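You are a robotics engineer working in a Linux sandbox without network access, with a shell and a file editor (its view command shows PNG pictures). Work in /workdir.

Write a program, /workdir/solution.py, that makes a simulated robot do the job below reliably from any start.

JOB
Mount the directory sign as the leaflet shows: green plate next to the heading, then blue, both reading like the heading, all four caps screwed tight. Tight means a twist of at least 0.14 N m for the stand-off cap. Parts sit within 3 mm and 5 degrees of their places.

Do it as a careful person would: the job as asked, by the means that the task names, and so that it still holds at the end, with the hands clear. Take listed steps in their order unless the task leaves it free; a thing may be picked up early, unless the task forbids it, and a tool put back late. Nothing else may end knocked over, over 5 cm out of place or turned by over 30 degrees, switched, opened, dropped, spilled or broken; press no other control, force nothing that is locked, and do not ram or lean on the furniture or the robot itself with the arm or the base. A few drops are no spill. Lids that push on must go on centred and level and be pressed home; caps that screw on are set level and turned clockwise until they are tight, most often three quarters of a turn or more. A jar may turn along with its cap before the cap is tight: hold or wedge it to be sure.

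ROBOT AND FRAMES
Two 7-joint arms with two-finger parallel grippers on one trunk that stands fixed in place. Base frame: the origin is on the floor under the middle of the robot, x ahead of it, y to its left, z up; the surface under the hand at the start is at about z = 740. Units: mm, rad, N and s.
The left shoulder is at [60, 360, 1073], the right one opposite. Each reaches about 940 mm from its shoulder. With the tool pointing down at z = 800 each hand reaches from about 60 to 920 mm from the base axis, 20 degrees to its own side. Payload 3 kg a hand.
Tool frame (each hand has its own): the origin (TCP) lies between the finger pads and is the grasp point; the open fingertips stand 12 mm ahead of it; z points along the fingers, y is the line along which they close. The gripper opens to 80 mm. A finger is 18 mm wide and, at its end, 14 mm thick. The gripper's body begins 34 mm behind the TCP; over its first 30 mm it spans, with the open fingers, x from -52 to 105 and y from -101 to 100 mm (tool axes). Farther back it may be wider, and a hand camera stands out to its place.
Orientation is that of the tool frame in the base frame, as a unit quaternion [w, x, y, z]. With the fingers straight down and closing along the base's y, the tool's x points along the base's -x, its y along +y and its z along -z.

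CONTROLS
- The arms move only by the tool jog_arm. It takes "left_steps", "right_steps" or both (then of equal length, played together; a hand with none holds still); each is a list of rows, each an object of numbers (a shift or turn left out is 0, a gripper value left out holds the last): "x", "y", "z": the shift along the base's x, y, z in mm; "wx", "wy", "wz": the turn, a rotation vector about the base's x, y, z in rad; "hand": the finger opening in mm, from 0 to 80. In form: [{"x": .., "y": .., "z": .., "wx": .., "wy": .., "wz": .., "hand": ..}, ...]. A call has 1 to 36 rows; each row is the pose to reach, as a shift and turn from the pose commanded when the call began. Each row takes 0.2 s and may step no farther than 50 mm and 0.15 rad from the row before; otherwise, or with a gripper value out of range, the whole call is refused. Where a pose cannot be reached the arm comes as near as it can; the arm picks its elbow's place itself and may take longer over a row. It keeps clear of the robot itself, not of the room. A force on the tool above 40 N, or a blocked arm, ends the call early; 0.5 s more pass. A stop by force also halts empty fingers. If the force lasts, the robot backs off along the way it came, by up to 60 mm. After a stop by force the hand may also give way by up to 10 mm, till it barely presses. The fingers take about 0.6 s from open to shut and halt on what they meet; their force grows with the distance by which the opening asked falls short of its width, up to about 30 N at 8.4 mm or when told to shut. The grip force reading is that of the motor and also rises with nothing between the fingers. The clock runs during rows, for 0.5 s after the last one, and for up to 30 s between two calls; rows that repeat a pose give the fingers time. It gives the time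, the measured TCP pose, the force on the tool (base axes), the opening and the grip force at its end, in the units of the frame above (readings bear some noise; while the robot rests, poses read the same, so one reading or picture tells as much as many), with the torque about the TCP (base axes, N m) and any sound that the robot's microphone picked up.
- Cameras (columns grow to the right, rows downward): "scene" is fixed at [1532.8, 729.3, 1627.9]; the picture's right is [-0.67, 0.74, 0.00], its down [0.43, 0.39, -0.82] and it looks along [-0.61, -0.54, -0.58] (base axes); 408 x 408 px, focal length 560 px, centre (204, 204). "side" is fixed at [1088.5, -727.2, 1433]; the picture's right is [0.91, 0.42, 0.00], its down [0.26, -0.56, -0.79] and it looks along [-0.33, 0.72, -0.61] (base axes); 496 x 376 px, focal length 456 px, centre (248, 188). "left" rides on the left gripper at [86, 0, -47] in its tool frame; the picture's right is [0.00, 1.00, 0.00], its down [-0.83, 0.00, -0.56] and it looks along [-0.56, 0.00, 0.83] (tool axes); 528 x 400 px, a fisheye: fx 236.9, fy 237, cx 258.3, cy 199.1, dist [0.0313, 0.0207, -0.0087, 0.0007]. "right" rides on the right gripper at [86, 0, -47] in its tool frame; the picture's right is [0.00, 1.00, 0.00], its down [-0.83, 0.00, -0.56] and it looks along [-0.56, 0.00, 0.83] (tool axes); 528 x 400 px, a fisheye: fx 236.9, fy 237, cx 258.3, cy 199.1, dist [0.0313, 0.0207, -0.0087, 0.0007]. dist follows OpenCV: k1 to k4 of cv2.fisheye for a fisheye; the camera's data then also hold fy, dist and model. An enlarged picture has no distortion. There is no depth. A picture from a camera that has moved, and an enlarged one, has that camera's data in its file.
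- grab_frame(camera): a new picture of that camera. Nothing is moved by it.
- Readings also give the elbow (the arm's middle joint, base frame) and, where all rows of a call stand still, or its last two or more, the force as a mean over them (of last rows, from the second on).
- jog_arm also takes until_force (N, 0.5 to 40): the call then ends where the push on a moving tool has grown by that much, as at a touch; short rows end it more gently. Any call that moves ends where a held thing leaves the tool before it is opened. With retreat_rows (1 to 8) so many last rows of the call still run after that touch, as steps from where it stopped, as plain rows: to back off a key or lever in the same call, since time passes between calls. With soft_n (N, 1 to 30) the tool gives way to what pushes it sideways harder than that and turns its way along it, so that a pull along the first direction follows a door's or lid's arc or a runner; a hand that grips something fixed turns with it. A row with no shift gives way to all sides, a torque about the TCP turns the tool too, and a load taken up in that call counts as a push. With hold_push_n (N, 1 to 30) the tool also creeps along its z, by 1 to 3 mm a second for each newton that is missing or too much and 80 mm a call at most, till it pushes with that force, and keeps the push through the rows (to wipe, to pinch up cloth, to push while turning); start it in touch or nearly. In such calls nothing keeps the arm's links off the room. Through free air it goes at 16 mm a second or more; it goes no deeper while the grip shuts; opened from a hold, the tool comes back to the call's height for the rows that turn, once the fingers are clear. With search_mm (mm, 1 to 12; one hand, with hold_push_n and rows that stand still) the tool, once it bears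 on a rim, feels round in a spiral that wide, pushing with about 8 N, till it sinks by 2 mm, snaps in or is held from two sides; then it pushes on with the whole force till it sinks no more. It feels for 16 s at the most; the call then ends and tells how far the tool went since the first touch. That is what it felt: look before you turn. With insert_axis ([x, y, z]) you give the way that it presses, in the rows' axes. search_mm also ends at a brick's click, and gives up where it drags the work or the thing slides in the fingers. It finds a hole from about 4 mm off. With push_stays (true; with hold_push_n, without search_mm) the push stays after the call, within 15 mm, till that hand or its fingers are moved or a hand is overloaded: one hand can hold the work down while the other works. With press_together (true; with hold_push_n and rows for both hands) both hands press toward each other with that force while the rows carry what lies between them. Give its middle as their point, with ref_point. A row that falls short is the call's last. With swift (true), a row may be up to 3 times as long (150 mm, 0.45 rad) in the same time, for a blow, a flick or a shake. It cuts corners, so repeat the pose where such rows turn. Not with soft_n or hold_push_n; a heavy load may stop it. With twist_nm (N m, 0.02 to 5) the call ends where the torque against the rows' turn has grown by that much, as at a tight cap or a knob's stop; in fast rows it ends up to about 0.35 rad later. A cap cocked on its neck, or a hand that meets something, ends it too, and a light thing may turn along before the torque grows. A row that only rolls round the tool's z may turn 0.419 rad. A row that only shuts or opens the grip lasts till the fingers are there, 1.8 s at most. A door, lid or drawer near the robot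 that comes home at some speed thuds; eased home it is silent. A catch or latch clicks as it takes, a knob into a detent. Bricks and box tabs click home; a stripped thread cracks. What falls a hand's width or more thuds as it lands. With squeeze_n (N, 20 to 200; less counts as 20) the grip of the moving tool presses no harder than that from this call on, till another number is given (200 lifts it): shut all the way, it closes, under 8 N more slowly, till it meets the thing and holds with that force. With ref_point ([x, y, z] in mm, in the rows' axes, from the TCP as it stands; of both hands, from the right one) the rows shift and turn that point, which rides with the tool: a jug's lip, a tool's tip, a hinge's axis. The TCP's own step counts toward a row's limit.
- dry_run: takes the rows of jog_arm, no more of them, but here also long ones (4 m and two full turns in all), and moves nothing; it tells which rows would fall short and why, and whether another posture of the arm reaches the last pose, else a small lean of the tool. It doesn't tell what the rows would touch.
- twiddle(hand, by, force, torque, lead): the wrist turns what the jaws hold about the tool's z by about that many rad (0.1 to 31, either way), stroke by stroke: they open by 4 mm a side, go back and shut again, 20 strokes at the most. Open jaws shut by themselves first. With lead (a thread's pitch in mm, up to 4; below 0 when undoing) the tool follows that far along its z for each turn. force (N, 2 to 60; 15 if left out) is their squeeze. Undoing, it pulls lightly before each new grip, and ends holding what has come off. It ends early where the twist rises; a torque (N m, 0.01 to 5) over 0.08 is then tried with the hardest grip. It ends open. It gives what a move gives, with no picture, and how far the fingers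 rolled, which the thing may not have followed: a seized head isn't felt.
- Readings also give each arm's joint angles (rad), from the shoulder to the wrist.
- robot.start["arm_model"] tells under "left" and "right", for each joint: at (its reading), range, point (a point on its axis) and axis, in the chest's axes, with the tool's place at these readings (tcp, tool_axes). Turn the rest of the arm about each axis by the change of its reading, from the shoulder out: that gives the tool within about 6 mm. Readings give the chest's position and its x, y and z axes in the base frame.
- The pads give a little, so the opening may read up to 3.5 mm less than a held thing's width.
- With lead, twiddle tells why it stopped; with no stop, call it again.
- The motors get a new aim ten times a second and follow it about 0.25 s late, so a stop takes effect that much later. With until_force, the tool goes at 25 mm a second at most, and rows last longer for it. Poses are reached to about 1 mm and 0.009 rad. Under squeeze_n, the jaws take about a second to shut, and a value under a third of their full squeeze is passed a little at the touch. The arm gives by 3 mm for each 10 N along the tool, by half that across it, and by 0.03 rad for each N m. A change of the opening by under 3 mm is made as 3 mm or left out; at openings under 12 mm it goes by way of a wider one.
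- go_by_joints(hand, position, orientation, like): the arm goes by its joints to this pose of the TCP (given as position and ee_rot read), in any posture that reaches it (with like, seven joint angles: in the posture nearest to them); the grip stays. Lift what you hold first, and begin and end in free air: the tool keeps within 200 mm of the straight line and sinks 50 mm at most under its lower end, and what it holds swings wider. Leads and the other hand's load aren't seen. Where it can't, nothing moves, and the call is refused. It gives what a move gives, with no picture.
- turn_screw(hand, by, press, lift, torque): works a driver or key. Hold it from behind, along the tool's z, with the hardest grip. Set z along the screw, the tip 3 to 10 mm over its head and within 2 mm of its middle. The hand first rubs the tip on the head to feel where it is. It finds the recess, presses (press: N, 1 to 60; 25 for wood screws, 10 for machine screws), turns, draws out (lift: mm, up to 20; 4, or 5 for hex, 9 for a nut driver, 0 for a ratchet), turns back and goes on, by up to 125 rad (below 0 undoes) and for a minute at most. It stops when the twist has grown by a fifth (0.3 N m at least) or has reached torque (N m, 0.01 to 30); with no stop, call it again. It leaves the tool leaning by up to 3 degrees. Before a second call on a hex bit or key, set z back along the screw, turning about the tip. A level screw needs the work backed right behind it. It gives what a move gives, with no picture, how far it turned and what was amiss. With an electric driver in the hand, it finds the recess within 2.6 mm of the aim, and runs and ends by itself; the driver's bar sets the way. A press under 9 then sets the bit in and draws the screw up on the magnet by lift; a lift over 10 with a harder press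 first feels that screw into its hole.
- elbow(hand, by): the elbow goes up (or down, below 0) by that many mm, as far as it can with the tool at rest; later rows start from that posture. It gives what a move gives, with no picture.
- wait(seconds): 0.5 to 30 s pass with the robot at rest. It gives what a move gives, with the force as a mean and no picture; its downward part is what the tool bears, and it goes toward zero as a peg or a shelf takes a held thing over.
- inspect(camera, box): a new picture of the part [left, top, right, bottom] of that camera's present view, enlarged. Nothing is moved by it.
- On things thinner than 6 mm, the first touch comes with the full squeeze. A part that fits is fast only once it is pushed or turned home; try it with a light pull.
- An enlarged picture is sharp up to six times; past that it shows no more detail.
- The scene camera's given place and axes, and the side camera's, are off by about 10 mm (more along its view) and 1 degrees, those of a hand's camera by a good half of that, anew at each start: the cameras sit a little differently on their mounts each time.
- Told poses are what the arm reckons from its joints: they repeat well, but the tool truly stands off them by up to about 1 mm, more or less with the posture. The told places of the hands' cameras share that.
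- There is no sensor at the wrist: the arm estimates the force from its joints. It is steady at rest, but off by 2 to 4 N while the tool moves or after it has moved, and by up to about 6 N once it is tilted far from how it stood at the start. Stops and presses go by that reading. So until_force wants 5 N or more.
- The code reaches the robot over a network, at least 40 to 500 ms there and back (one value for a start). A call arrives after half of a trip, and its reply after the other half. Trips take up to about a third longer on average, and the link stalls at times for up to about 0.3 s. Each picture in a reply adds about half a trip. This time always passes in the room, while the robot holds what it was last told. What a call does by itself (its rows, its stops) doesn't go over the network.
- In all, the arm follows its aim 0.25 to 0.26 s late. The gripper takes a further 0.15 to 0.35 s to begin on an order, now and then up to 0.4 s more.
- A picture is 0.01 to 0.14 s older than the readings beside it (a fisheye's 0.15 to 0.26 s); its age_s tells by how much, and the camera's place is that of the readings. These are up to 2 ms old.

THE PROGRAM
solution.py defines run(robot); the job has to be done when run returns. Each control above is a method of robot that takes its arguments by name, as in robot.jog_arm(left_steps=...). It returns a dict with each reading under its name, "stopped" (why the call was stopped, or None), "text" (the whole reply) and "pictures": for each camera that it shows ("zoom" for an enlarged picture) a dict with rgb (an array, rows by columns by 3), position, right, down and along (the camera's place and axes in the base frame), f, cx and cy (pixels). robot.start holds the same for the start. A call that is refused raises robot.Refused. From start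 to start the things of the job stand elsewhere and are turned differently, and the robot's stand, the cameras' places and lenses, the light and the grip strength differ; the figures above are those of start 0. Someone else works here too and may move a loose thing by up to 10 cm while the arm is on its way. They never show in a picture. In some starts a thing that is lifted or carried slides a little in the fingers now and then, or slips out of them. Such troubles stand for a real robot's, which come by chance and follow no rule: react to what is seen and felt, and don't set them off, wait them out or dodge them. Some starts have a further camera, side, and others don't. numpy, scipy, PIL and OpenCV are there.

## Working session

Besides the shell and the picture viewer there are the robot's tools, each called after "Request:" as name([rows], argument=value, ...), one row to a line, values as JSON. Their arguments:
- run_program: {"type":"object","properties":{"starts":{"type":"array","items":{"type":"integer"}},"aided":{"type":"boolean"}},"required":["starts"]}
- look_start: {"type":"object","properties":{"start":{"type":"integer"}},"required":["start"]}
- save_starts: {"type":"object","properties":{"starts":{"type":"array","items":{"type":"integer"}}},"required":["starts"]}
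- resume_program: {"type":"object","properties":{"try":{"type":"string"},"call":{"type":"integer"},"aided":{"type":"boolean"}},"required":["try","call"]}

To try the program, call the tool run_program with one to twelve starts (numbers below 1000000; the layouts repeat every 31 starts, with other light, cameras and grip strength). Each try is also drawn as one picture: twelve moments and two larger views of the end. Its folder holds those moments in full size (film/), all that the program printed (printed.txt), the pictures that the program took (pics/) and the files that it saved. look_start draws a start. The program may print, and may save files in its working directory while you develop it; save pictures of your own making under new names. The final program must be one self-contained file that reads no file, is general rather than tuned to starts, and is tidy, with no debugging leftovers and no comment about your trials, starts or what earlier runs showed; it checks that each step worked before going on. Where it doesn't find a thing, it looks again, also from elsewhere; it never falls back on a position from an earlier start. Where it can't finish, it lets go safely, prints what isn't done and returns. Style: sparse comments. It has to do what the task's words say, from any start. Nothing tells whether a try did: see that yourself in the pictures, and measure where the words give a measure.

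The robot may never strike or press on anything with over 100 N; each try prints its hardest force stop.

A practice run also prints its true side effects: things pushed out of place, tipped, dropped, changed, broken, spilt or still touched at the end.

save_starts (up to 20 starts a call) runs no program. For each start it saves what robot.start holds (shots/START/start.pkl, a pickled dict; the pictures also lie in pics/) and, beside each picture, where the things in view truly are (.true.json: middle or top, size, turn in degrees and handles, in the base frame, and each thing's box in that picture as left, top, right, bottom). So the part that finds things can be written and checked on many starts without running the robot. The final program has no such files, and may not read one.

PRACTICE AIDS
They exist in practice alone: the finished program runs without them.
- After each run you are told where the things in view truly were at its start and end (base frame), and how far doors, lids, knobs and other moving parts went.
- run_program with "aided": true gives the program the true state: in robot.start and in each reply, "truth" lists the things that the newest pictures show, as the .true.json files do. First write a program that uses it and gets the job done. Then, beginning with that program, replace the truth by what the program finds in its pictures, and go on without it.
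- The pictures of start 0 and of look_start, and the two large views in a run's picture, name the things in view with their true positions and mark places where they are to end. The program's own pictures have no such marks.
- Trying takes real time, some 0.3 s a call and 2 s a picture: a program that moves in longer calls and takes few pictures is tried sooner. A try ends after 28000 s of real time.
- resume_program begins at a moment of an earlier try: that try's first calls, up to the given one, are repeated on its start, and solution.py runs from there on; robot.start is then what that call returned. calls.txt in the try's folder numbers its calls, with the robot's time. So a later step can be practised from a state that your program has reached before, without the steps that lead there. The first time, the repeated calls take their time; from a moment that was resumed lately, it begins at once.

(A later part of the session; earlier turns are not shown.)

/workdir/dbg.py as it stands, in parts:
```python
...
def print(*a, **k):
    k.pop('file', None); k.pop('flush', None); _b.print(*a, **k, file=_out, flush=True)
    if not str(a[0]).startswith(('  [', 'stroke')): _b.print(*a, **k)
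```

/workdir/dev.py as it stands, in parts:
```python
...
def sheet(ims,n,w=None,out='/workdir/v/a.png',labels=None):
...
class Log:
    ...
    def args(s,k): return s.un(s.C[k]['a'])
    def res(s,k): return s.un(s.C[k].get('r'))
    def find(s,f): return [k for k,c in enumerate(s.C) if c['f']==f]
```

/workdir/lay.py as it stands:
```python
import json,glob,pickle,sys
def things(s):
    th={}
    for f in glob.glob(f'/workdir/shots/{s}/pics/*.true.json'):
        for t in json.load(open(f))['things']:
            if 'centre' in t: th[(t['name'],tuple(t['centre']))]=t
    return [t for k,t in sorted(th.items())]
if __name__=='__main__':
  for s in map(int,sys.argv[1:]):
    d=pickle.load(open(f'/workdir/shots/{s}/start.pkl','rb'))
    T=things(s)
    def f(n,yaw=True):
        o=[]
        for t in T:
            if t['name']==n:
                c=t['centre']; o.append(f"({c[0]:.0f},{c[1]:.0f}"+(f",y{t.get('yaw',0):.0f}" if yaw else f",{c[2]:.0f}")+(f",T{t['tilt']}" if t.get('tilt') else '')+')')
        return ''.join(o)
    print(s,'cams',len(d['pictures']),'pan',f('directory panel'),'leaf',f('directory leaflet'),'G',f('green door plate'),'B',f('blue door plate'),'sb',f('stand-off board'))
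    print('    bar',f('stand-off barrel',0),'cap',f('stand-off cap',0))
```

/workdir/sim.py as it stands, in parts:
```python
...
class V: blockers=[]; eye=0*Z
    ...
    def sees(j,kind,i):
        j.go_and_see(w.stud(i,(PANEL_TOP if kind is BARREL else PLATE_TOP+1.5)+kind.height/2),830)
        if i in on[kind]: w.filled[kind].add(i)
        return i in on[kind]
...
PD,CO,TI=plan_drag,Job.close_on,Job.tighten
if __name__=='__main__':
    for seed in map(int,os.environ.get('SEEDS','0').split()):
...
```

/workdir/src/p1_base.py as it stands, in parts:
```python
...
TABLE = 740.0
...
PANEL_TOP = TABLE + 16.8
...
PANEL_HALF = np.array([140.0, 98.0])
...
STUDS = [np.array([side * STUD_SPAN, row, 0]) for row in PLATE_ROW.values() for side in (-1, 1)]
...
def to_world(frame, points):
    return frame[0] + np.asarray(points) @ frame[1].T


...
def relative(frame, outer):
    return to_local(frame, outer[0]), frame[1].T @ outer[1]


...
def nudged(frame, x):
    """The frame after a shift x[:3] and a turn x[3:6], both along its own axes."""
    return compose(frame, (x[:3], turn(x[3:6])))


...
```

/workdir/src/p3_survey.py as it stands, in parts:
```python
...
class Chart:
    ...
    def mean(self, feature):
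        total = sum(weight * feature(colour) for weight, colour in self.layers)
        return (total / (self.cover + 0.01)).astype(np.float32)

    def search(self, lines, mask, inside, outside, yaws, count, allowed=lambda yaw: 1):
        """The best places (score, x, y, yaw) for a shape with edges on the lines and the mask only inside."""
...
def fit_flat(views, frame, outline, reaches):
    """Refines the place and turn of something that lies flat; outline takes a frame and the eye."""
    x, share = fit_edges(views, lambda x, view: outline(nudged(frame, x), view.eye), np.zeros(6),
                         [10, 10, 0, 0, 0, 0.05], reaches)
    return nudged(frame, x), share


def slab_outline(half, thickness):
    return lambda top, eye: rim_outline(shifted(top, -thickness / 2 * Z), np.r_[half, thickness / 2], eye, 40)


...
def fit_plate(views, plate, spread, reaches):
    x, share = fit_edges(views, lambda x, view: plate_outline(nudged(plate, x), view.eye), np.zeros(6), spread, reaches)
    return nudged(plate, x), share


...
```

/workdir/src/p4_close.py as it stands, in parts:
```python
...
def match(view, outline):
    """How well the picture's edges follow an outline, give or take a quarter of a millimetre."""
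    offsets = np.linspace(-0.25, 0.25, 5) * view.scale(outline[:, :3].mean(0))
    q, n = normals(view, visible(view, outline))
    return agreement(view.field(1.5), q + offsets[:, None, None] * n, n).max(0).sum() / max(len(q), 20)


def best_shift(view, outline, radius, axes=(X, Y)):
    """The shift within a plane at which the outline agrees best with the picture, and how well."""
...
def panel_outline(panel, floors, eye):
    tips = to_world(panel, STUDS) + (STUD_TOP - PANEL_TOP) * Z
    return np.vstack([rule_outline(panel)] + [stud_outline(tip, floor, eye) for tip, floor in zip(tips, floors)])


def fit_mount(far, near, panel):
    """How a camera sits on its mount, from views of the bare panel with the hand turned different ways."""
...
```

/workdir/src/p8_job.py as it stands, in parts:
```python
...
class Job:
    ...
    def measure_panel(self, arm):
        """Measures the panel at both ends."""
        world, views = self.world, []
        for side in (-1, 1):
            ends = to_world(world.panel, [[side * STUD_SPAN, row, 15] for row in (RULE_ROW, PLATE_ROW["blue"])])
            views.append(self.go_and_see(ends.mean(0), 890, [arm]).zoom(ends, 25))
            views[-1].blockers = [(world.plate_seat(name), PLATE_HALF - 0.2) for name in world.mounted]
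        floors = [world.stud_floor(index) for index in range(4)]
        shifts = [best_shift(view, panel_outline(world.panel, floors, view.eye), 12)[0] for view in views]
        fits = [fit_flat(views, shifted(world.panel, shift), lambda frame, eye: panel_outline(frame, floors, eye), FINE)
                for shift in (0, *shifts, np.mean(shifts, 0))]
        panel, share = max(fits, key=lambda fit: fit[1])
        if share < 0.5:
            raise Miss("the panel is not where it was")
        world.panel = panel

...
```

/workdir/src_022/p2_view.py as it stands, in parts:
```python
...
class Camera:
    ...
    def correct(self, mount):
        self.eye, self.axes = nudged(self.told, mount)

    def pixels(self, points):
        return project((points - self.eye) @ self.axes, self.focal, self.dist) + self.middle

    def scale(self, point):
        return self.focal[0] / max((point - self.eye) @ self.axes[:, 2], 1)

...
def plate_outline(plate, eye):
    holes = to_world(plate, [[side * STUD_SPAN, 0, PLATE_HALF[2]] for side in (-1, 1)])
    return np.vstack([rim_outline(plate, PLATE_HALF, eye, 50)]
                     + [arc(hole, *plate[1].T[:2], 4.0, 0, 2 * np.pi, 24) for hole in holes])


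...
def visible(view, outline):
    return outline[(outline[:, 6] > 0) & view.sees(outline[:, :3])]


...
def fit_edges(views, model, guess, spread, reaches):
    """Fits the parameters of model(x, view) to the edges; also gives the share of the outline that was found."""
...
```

View /workdir/v/a.png

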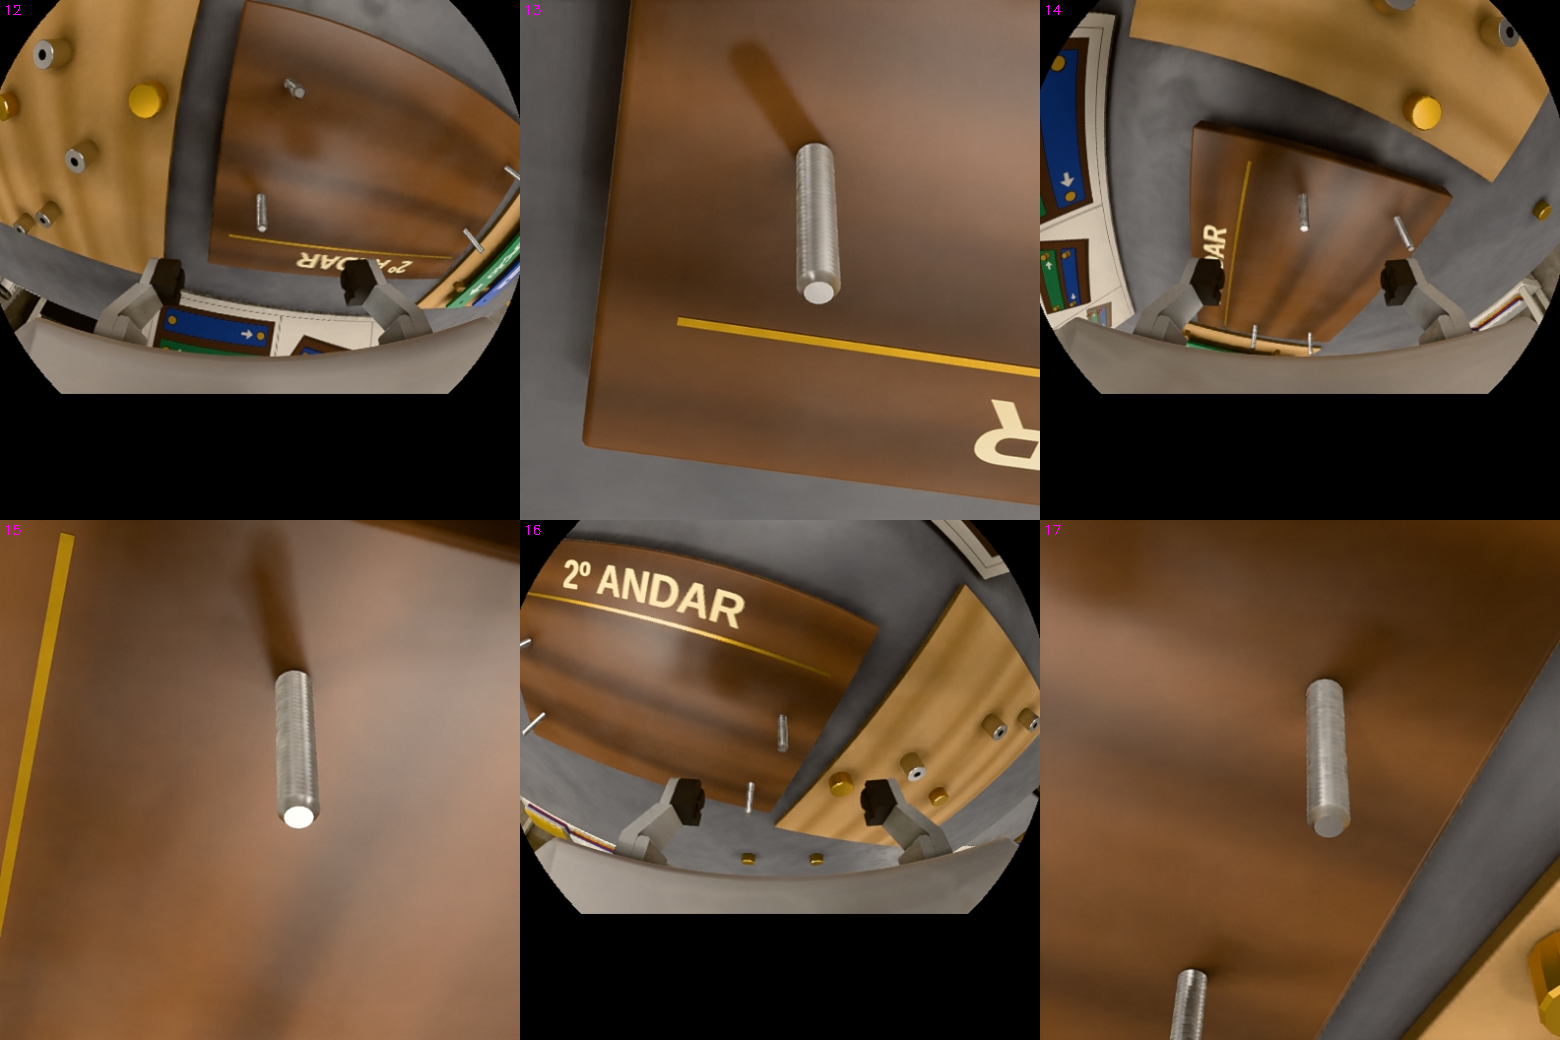

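```bash
cd /workdir && cat > t48.py <<'E'
from dev import *
import sys
L=Log(sys.argv[1]); k=int(sys.argv[2]); far,near,panel=L.args(k); m,p=fit_mount(far,near,panel); print(m*[1,1,1,57.3,57.3,57.3],p[0])
ims=[]
for v in near+far:
    v.correct(m); o=panel_outline(p,[PANEL_TOP]*4,v.eye)
    if v in far: o=np.vstack([o,slab_outline(PANEL_HALF,PANEL_TOP-TABLE)(p,v.eye)])
    im=cv2.resize(v.smooth.astype('uint8'),None,fx=2,fy=2,interpolation=2); o=visible(v,o)
    for q in v.pixels(o[:,:3]): cv2.circle(im,(int(round(2*q[0]+.5)),int(round(2*q[1]+.5))),1,(0,255,0),-1)
    if v in far:
        c=np.clip(2*v.pixels(p[0]),[264,200],[792,600]).astype(int); im=im[c[1]-200:c[1]+200,c[0]-264:c[0]+264]; im=cv2.resize(im,None,fx=2,fy=2)
    ims.append(im)
sheet([ims[i] for i in (0,2,4,1,3,5,6,7,8)],3,w=620)
E
python3 t48.py 023_start95 7
```

```text
[-3.53  6.25 -9.34  1.67 -0.58  0.03] [672.75 -14.64 756.8 ]
```

View /workdir/v/a.png

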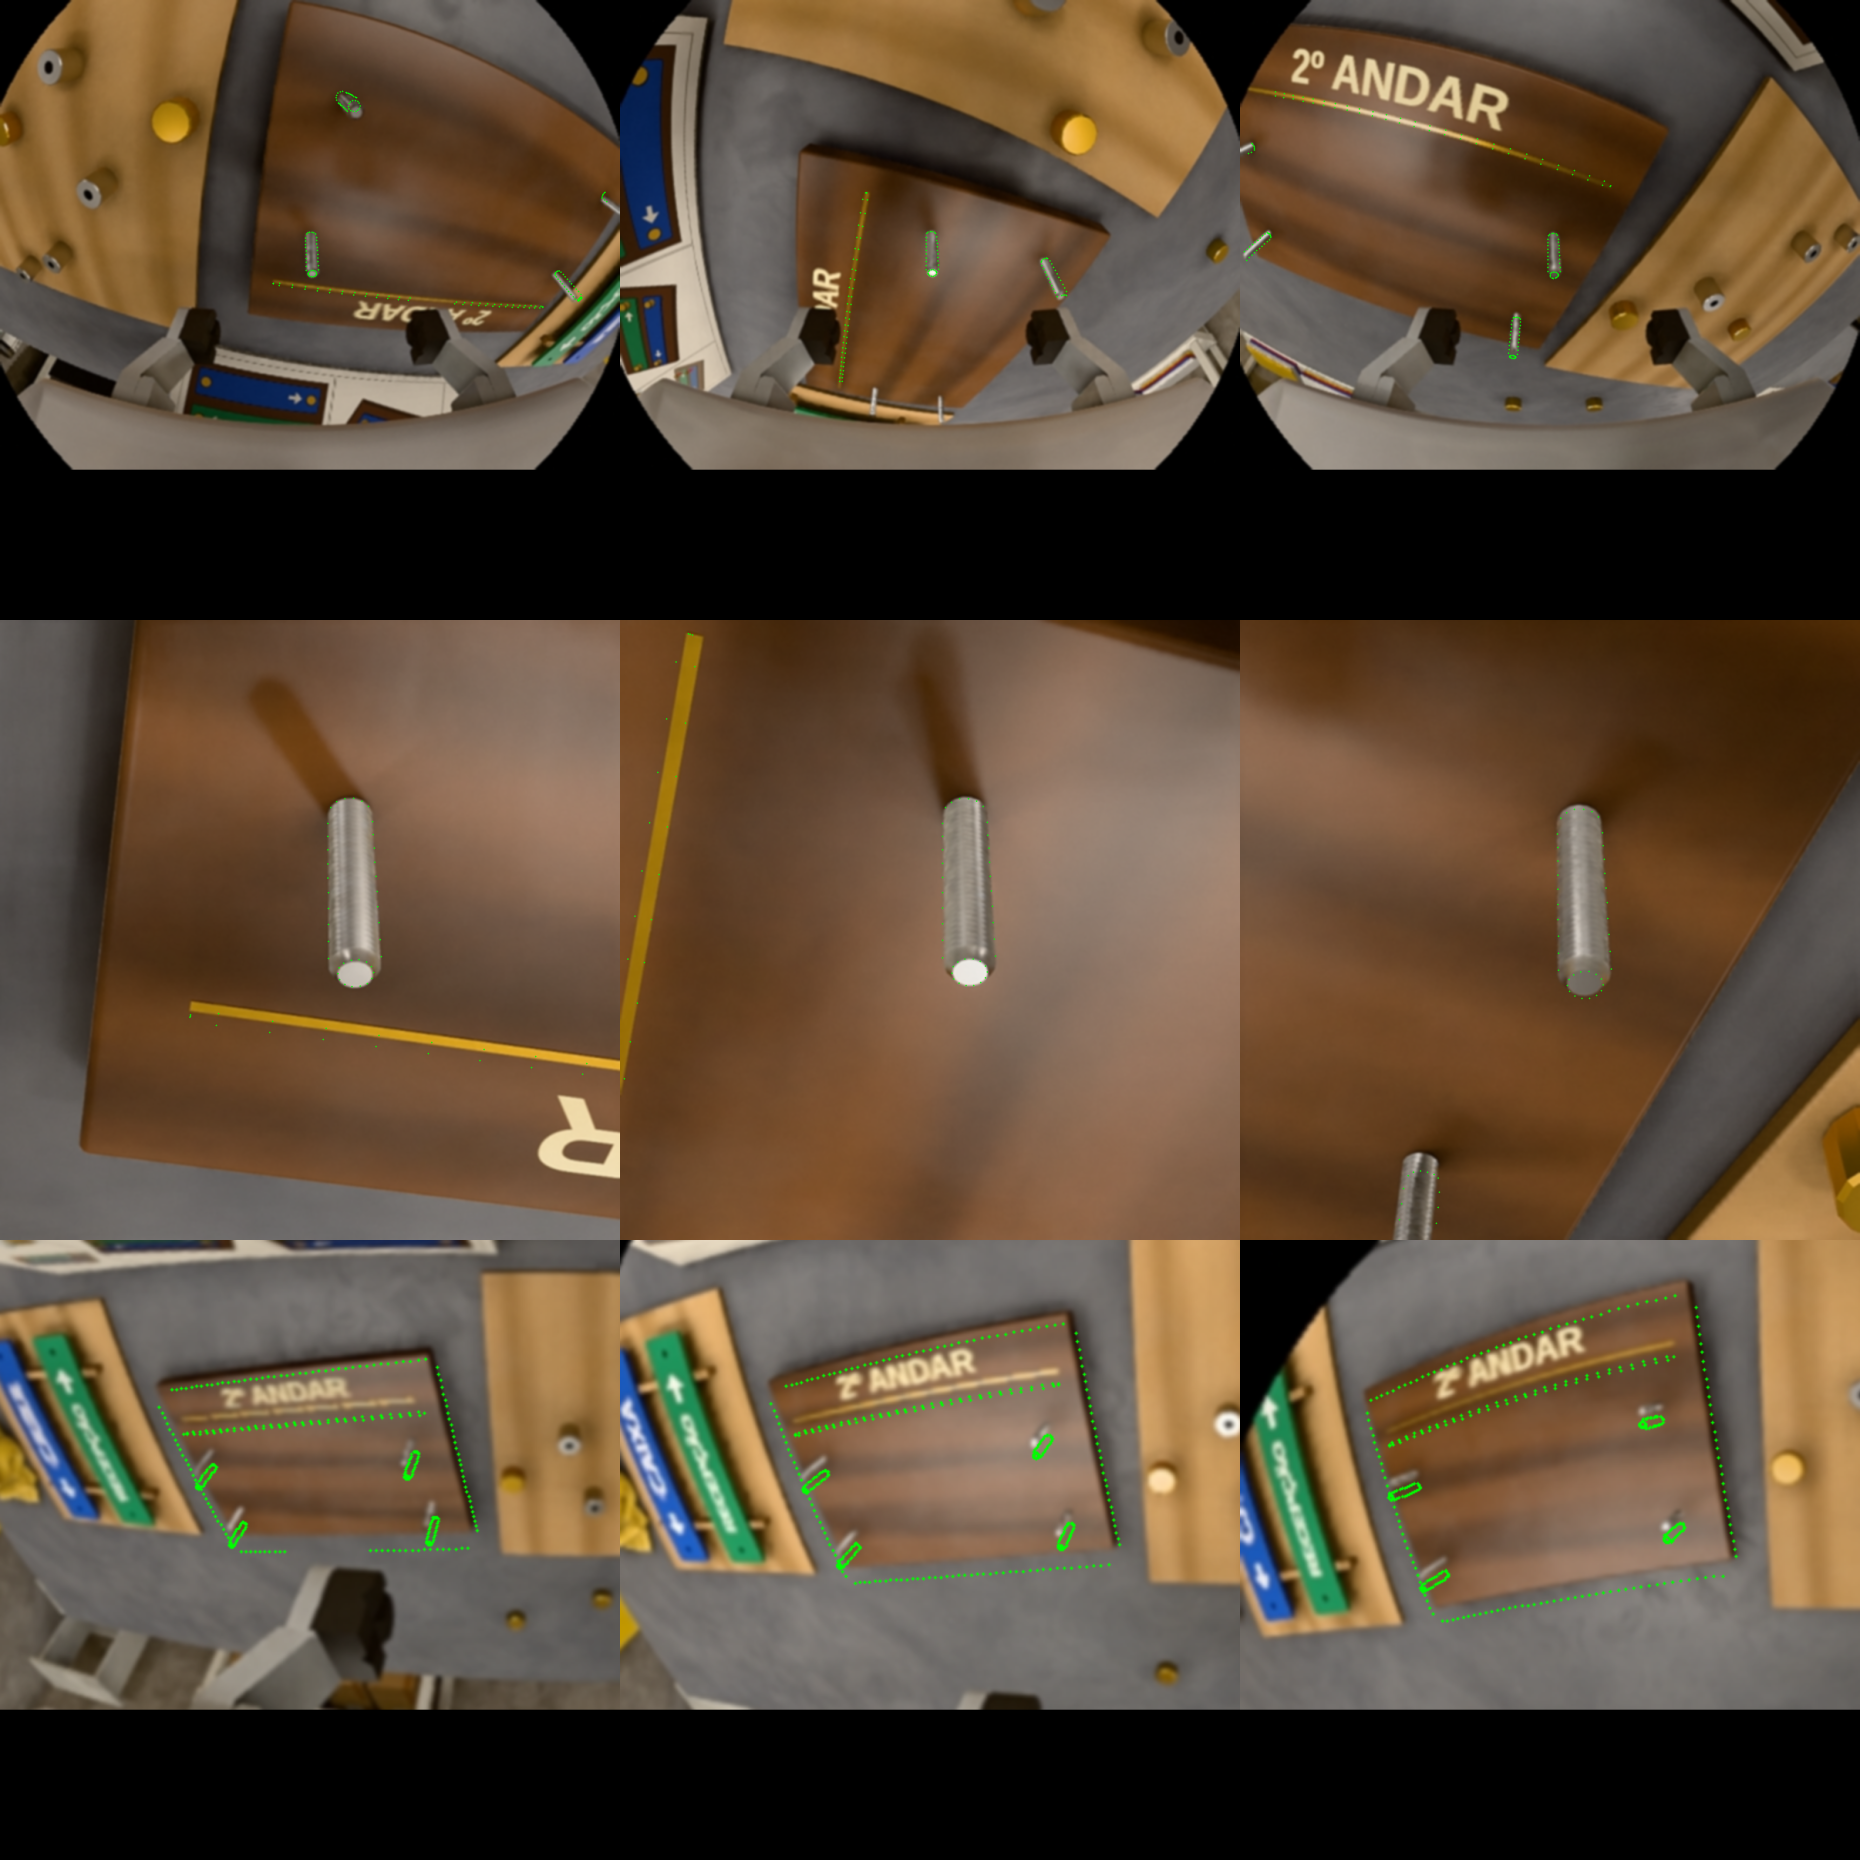

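```bash
cd /workdir && cat > t49.py <<'E'
from dev import *
import dev,sys
G=dev.__dict__; F0,B0,L0=fit_edges,best_shift,least_squares
S=[1,1,1,57.3,57.3,57.3,1,1,1,57.3,57.3,57.3]
def F(v,m,g,sp,r): print(' in ',np.array(g)*S); x,s=F0(v,m,g,sp,r); print(' out',x*S,round(s,2)); return x,s
def B(*a): r=B0(*a); print('   shift',r); return r
G['fit_edges'],G['best_shift']=F,B
L=Log(sys.argv[1])
for k in L.find('fit_mount'):
    print(k)
    try: fit_mount(*L.args(k))
    except Miss: pass
E
python3 t49.py 023_start95
```

```text
2
 in  [0. 0. 0. 0. 0. 0. 0. 0. 0. 0. 0. 0.]
 out [-1.17 -1.79  7.42 -0.26  0.57  0.14  1.85 -1.57  0.01  0.    0.    0.16] 0.94
   shift (array([ 3.6, -6. ,  0. ]), np.float64(0.5091546081258325))
   shift (array([ 6. , -7.2,  0. ]), np.float64(0.7503346136193598))
   shift (array([-6. , -8.4,  0. ]), np.float64(0.5212561617859062))
   shift (array([-3.6, -6. ,  0. ]), np.float64(0.6598695894697396))
   shift (array([ -1.2, -14.4,   0. ]), np.float64(0.5535573444683064))
   shift (array([ -3.6, -15.6,   0. ]), np.float64(0.7619533036348829))
 in  [-5.11 -4.73  8.19 -0.72 -0.11  0.08 -8.88 -1.58  0.02  0.    0.   -0.11]
 out [-6.07 -2.76 11.42 -0.11  0.23  0.32 -8.69 -1.02  0.02  0.    0.    0.03] 0.88
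3
 in  [0. 0. 0. 0. 0. 0. 0. 0. 0. 0. 0. 0.]
 out [-5.55 -1.02 12.15  0.2   1.34  0.61  9.86 -0.24  0.02  0.    0.   -0.42] 0.64
   shift (array([ 9.6, -8.4,  0. ]), np.float64(0.3124092167805596))
   shift (array([ 9.6, -8.4,  0. ]), np.float64(0.4791936068803215))
   shift (array([ 6., 12.,  0.]), np.float64(0.11638154701746724))
   shift (array([-1.2, -2.4,  0. ]), np.float64(0.4208861942537808))
   shift (array([ 1.2, -7.2,  0. ]), np.float64(0.34375558546185964))
   shift (array([ -3.6, -10.8,   0. ]), np.float64(0.48861068853023626))
 in  [-3.73  6.23 15.92  0.91  0.1   0.4   0.77 -1.86 -0.01 -0.    0.   -0.5 ]
 out [-2.27  4.61  7.49  0.7  -0.86 -0.16  0.09 -3.11 -0.01 -0.    0.    0.07] 0.46
6
 in  [0. 0. 0. 0. 0. 0. 0. 0. 0. 0. 0. 0.]
 out [-3.05 -1.42  9.49 -0.02  0.58  0.57  5.87 -1.39  0.01  0.    0.   -0.07] 0.95
   shift (array([ 4.8, -6. ,  0. ]), np.float64(0.6078727620978713))
   shift (array([ 6., -6.,  0.]), np.float64(0.7501824816783331))
   shift (array([-2.4, -6. ,  0. ]), np.float64(0.6584482994062805))
   shift (array([-1.2, -4.8,  0. ]), np.float64(0.6748602226126358))
   shift (array([ -0. , -10.8,   0. ]), np.float64(0.6693352061676332))
   shift (array([ -1.2, -10.8,   0. ]), np.float64(0.7046420422904375))
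 in  [-5.2  -4.07 10.46 -0.56 -0.05  0.48 -2.34 -2.55  0.02  0.    0.   -0.26]
 out [-5.6  -2.9  11.41 -0.13  0.04  0.57 -2.28 -2.38  0.02  0.    0.   -0.18] 0.9
7
 in  [0. 0. 0. 0. 0. 0. 0. 0. 0. 0. 0. 0.]
 out [-5.23 -1.53  8.28  0.13  1.23  0.5   9.06 -1.74  0.01  0.    0.   -0.15] 0.55
   shift (array([ 7.2, -8.4,  0. ]), np.float64(0.32330395250754496))
   shift (array([ 7.2, -8.4,  0. ]), np.float64(0.5442036607674969))
   shift (array([ 3.6, 16.8,  0. ]), np.float64(0.13705993842005068))
   shift (array([-2.4, -1.2,  0. ]), np.float64(0.3928283804175177))
   shift (array([-1.2, -6. ,  0. ]), np.float64(0.39560915972754546))
   shift (array([ -7.2, -10.8,   0. ]), np.float64(0.49752061897850974))
 in  [-3.95  6.73 10.72  1.09  0.08  0.68  0.3  -0.6  -0.01  0.    0.   -0.35]
 out [-3.53  6.25 -9.34  1.67 -0.58  0.03 -0.59  0.12  0.01  0.    0.   -0.07] 0.76
```

```bash
cd /workdir && cat > t50.py <<'E'
from dev import *
import dev,sys,time,os
def fit2(far, near, panel, depths=(0,-16,16), joint=True):
    def placed(x, view):
        view.correct(x[:6])
        return nudged(panel, x[6:])
    def outline(x, view):
        return panel_outline(placed(x, view), [PANEL_TOP] * 4, view.eye)
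    def errors(y, marks):
        off = [(view.pixels(to_world(placed(y * spread, view), STUDS)) - q) * w[:, None] for view, q, w in marks]
        return np.r_[y, np.ravel(off)]
    spread = np.array([6, 6, 14, 0.012, 0.012, 0.012, 8, 8, 0.5, 0, 0, 0.03])
    rim = slab_outline(PANEL_HALF, PANEL_TOP - TABLE)
    out=[]
    for depth in depths:
        x, s0 = fit_edges(far, lambda x, view: rim(placed(x, view), view.eye), depth*np.eye(12)[2], spread, (8, 6, 4, 3, 2, 2))
        marks = []
        for view in far + near:
            shift, score = best_shift(view, outline(x, view), 18) if view in near else (0, 0.5)
            points = to_world(placed(x, view), STUDS) + shift
            marks.append((view, view.pixels(points), view.sees(points) * max(score, 0) / view.scale(points.mean(0)) ** 0.5))
        x = least_squares(errors, x / np.maximum(spread, 1e-9), loss="soft_l1",args=(marks,)).x * spread
        x, s1 = fit_edges(near, outline, x, spread, (10, 8, 6, 5, 4, 3, 3))
        y, s2 = fit_edges(near+far, outline, x, spread, (4, 3, 3))
        out.append((s0,s1,s2,x,y,np.mean([match(v,outline(y,v)) for v in near]),np.mean([match(v,outline(y,v)) for v in far])))
    return out
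S=np.array([1,1,1,57.3,57.3,57.3])
if __name__=='__main__':
  for name in sys.argv[1:]:
    L=Log(name)
    for k in L.find('fit_mount'):
        for o in fit2(*L.args(k)): print(name,k,np.round(o[:3],2),o[3][:6]*S,o[4][:6]*S,np.round(o[5:],2))
E
python3 t50.py 023_start95 023_start111 023_start102
```

```text
023_start95 2 [0.94 0.88 0.92] [-6.07 -2.76 11.42 -0.11  0.23  0.32] [-5.98 -2.81 11.42 -0.13  0.19  0.37] [0.85 0.6 ]
023_start95 2 [0.94 0.88 0.92] [-6.09 -2.77 11.42 -0.11  0.24  0.31] [-5.98 -2.81 11.42 -0.13  0.19  0.37] [0.85 0.6 ]
023_start95 2 [0.77 0.88 0.92] [-6.71 -2.71 11.46 -0.1   0.48 -0.06] [-5.99 -2.82 11.42 -0.13  0.2   0.36] [0.85 0.6 ]
023_start95 3 [0.64 0.46 0.62] [-2.27  4.61  7.49  0.7  -0.86 -0.16] [-4.14  4.8   4.7   0.87 -0.17 -1.65] [0.36 0.37]
023_start95 3 [0.87 0.9  0.94] [ -5.04   1.82 -11.13  -0.11  -0.02  -0.81] [ -4.83   1.82 -11.17  -0.11  -0.09  -0.68] [0.86 0.53]
023_start95 3 [0.69 0.39 0.49] [-3.01  2.92 12.47 -0.52 -0.62 -0.15] [-2.74  3.63 10.27 -0.12 -0.78 -0.38] [0.3  0.22]
023_start95 6 [0.95 0.9  0.93] [-5.6  -2.9  11.41 -0.13  0.04  0.57] [-5.73 -3.08 11.46 -0.21  0.11  0.6 ] [0.85 0.58]
023_start95 6 [0.83 0.91 0.93] [-5.89 -2.89 11.42 -0.14  0.16  0.4 ] [-5.73 -3.07 11.47 -0.21  0.11  0.59] [0.85 0.58]
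023_start95 6 [0.95 0.9  0.93] [-5.57 -2.89 11.4  -0.13  0.03  0.59] [-5.73 -3.08 11.47 -0.21  0.11  0.6 ] [0.85 0.58]
023_start95 7 [0.55 0.76 0.9 ] [-3.53  6.25 -9.34  1.67 -0.58  0.03] [ -4.8    2.28 -11.21   0.08  -0.13  -0.6 ] [0.86 0.47]
023_start95 7 [0.89 0.88 0.92] [ -5.81   1.97 -11.38  -0.05   0.22  -1.11] [ -5.28   1.84 -11.41  -0.1    0.04  -0.76] [0.86 0.51]
023_start95 7 [0.66 0.4  0.5 ] [-3.18  3.19 13.79 -0.39 -0.51 -0.01] [-2.71  4.06 10.73  0.05 -0.76 -0.06] [0.29 0.26]
023_start111 2 [0.83 0.9  0.95] [ 0.17 -4.44 -9.81  0.13  0.43 -0.27] [ 0.87 -4.41 -9.78  0.14  0.18  0.02] [0.84 0.57]
023_start111 2 [0.98 0.9  0.95] [ 1.28 -4.41 -9.8   0.14  0.05  0.29] [ 0.9  -4.41 -9.75  0.14  0.17  0.05] [0.84 0.57]
023_start111 2 [0.83 0.91 0.95] [ 0.49 -4.44 -9.82  0.13  0.32 -0.11] [ 0.87 -4.42 -9.77  0.14  0.18  0.02] [0.84 0.57]
023_start111 3 [0.94 0.92 0.93] [ 1.9  -5.96 -0.68 -0.08  0.1  -0.45] [ 1.96 -6.09 -0.66 -0.14  0.07 -0.48] [0.85 0.51]
023_start111 3 [0.95 0.92 0.93] [ 1.83 -5.97 -0.68 -0.08  0.13 -0.49] [ 1.95 -6.11 -0.65 -0.15  0.07 -0.48] [0.85 0.52]
023_start111 3 [0.95 0.92 0.93] [ 1.93 -5.96 -0.69 -0.08  0.09 -0.44] [ 1.97 -6.08 -0.68 -0.14  0.07 -0.47] [0.85 0.51]
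023_start102 2 [0.92 0.87 0.91] [-3.65  4.27 22.8  -0.19  0.23  0.3 ] [-3.66  4.04 22.85 -0.34  0.23  0.27] [0.86 0.61]
023_start102 2 [0.93 0.87 0.91] [-3.56  4.27 22.81 -0.19  0.19  0.36] [-3.65  4.04 22.86 -0.34  0.23  0.28] [0.86 0.61]
023_start102 2 [0.98 0.87 0.91] [-3.49  4.27 22.8  -0.19  0.15  0.41] [-3.66  4.03 22.85 -0.34  0.23  0.28] [0.86 0.61]
023_start102 3 [0.98 0.93 0.95] [-5.62  3.44  0.07  0.24  0.51  0.6 ] [-4.89  3.14  0.02  0.11  0.21  0.75] [0.85 0.57]
023_start102 3 [0.97 0.93 0.95] [-5.61  3.43  0.06  0.24  0.51  0.61] [-4.9   3.14  0.01  0.11  0.21  0.75] [0.85 0.57]
023_start102 3 [0.97 0.93 0.95] [-5.57  3.45  0.07  0.25  0.49  0.63] [-4.9   3.14  0.02  0.11  0.21  0.74] [0.85 0.57]
```

```bash
cd /workdir && cat > t51.py <<'E'
import re,glob,collections,sys
C=collections.defaultdict(list)
for f in sorted(glob.glob('runs/0[12][0-9]_start*/trace.txt')):
    if int(f[5:8])<int(sys.argv[1]): continue
    n=0; last=None
    for l in open(f):
        if 'find_stud' in l and last in('barrel','cap'): continue
        m=re.search(r'find_held \[\d+\] (\w+)',l)
        if m: last=m[1]; continue
        if 'measure_plate' in l: last='plate'; continue
        m=re.search(r'lower short (\S+) .* op (\S+) g (\S+)',l)
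        if m and float(m[3])>10 and last:
            z=float(re.search(r'\[\s*\S+\s+\S+\s+(\S+?)\s*\]',l.split('lower short')[1])[1])
            bad=float(m[1])>{'plate':6,'barrel':11,'cap':3.2}[last]
            if z<770: continue
            if bad: n+=1
            else: C[last].append((n,f[5:-10])); n=0
        elif 'Trouble' in l and n: C[last].append((100+n,f[5:-10])); n=0
for k,v in C.items(): print(k,len(v),sorted(collections.Counter(n for n,_ in v).items()),[x for x in v if x[0]>1])
E
python3 t51.py 18; grep -E "measure_panel|measure_plate|lower" runs/023_start111/trace.txt | sed -n '9,13p;30,46p' | cut -c1-130
```

```text
  [130 t235] lower short 0.6 right [ 752.1 -275.5  761.3] yaw 0.52 F [0.3 1.  0.9] op 29.4 g 0.1
  [136 t245] lower short 0.3 right [736.3 -18.9 772. ] yaw 0.51 F [-1.3  1.6 -2.6] op 18.5 g 25.1
  [145 t261] measure_panel [652.76  69.11 756.8 ] 105.16 
  [149 t270] #44 measure_plate [52] [651.26 325.19 759.41] yaw 0.06 tilt 0.8  (0.0s)
  [151 t273] lower short 0.3 left [673.  325.  759.4] yaw -3.14 F [ 0.   0.7 -1.1] op 69.4 g 0.1
  [188 t314] #53 measure_plate [61] [647.59 326.56 791.37] yaw -0.37 tilt 3.8  (0.0s)
  [190 t316] #54 measure_plate [62] [650.55 325.46 789.9 ] yaw -0.30 tilt 1.1  (0.0s)
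  [192 t318] lower short 3.2 left [673.2 326.1 759.2] yaw -3.13 F [-0.6 -0.7  0.3] op 53.5 g 24.6
  [215 t372] measure_panel [653.    69.07 756.8 ] 105.16 
  [219 t381] #63 measure_plate [72] [651.15 324.85 759.63] yaw 0.18 tilt 0.2  (0.0s)
  [221 t384] lower short 0.3 left [673.4 325.  759.5] yaw -3.13 F [ 0.3 -1.2 -1.1] op 69.4 g 0.1
  [225 t391] #64 measure_plate [73] [636.54  61.25 810.83] yaw 104.62 tilt 0.5  (0.0s)
  [227 t393] lower short 2.0 left [629.6  88.7 778.5] yaw -1.31 F [0.2 1.  3.3] op 53.5 g 24.4
  [235 t402] measure_panel [653.63  69.7  756.8 ] 105.18 
  [237 t407] #65 measure_plate [77] [651.38 422.08 759.77] yaw 0.13 tilt 0.2  (0.0s)
  [239 t410] lower short 0.6 left [672.9 422.3 760. ] yaw -3.14 F [-0.7  0.  -1.7] op 69.4 g 0.1
  [243 t418] #66 measure_plate [78] [710.45  82.44 810.06] yaw 104.82 tilt 0.5  (0.0s)
  [245 t420] lower short 2.1 left [702.7 108.7 779.2] yaw -1.30 F [0.2 0.  0. ] op 53.5 g 25.2
  [253 t430] lower short 0.5 left [ 622.9 -128.5  761. ] yaw -1.31 F [ 1.  -0.7 -1.4] op 32.5 g 0.0
  [260 t439] lower short 1.6 left [736.9 -19.7 799.8] yaw -1.29 F [-1.5  1.2  3.4] op 21.3 g 25.3
  [267 t455] lower short 1.2 left [737.5 -20.5 798.8] yaw 0.95 F [-0.2 -1.6 -1.4] op 32.2 g 0.0
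  [318 t525] lower short 0.8 left [ 558.2 -192.6  760.9] yaw -0.26 F [ 0.1 -0.5 -1.1] op 32.2 g 0.0Traceback (most recent call last):
  File "/workdir/t51.py", line 14, in <module>
    bad=float(m[1])>{'plate':6,'barrel':11,'cap':3.2}[last]
                    ~~~~~~~~~~~~~~~~~~~~~~~~~~~~~~~~~^^^^^^
KeyError: 'MISS'
```

```bash
cd /workdir && sed -i "s/find_held \\\\\[\\\\d+\\\\\] (\\\\w+)/find_held \\\\[\\\\d+\\\\] (barrel|cap)/" t51.py && python3 t51.py 18
```

```text
barrel 155 [(0, 151), (1, 1), (2, 2), (7, 1)] [(7, '023_start95'), (2, '023_start95'), (2, '023_start95')]
plate 72 [(0, 70), (108, 2)] [(108, '018_start25'), (108, '023_start111')]
cap 139 [(0, 131), (1, 3), (2, 2), (7, 2), (101, 1)] [(2, '020_start16'), (101, '022_start80'), (7, '023_start95'), (7, '023_start95'), (2, '023_start95')]
```

```bash
cd /workdir && cat > t52.py <<'E'
from dev import *
import sys
L=Log(sys.argv[1]); ims=[]; show=[int(a) for a in sys.argv[2:]]
for k in L.find('measure_plate'):
    a=L.args(k); v=a[0]; r=L.res(k)
    if r is None: continue
    h=relative(v.tool,r); print(k,'tool',v.tool[0],'in hand',h[0],'ang',np.degrees([np.arcsin(h[1][1,0]),np.arcsin(h[1][2,0]),np.arcsin(h[1][2,1])]),round(fit_plate([v],r,[.1]*3+[.001]*3,(3,))[1],2))
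    if k in show:
        im=cv2.resize(v.smooth.astype('uint8'),None,fx=2,fy=2,interpolation=2); o=visible(v,plate_outline(r,v.eye))
        for q in v.pixels(o[:,:3]): cv2.circle(im,(int(round(2*q[0]+.5)),int(round(2*q[1]+.5))),1,(255,0,0),-1)
        ims.append(im[:,200:860])
if ims: sheet(ims,3)
E
python3 t52.py 023_start111 45 52 64
```

```text
44 tool [671.5 327.7 840.7] in hand [-20.57   1.12  81.24] ang [ 0.17  0.31 -0.1 ] 0.97
45 tool [630.4  86.  810. ] in hand [-20.93   0.4   -0.82] ang [ 0.48 -0.3  -0.04] 0.86
46 tool [628.9  84.7 809.5] in hand [-20.19   0.62  -0.39] ang [ 0.4  -0.54 -1.05] 0.84
47 tool [628.9  84.1 809.5] in hand [-19.91   1.25  -0.59] ang [ 0.33 -0.76 -2.54] 0.84
48 tool [628.9  83.4 809.2] in hand [-19.51   1.29  -0.64] ang [ 0.27 -0.84 -2.81] 0.84
49 tool [628.3  83.  809.4] in hand [-19.33   1.49  -0.93] ang [ 0.25 -0.76 -3.34] 0.83
50 tool [628.   82.6 809.1] in hand [-19.24   1.68  -0.77] ang [ 0.23 -0.98 -3.83] 0.83
51 tool [628.1  82.9 808.8] in hand [-19.3    1.78  -0.89] ang [ 0.26 -1.15 -3.44] 0.82
52 tool [628.   82.1 808.9] in hand [-18.68   1.73  -0.5 ] ang [ 0.15 -1.21 -3.96] 0.8
53 tool [669.5 327.2 789.5] in hand [-21.95   0.81  -1.29] ang [ 0.29 -1.08 -0.72] 0.98
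54 tool [672.7 326.3 788.6] in hand [-22.17   0.91  -0.83] ang [ 0.21 -1.26 -0.29] 0.99
63 tool [671.8 327.5 840.7] in hand [-20.01   1.35  81.26] ang [ 0.28 -0.33 -0.6 ] 0.99
64 tool [629.6  85.3 810.6] in hand [-25.02   0.68  -0.22] ang [-0.08 -0.42  0.05] 0.97
65 tool [671.9 424.8 840.2] in hand [-19.57   1.27  80.7 ] ang [ 0.34 -0.72 -0.74] 0.99
66 tool [703.3 106.2 809.9] in hand [-24.8    0.78  -0.23] ang [0.14 0.11 0.48] 0.92
```

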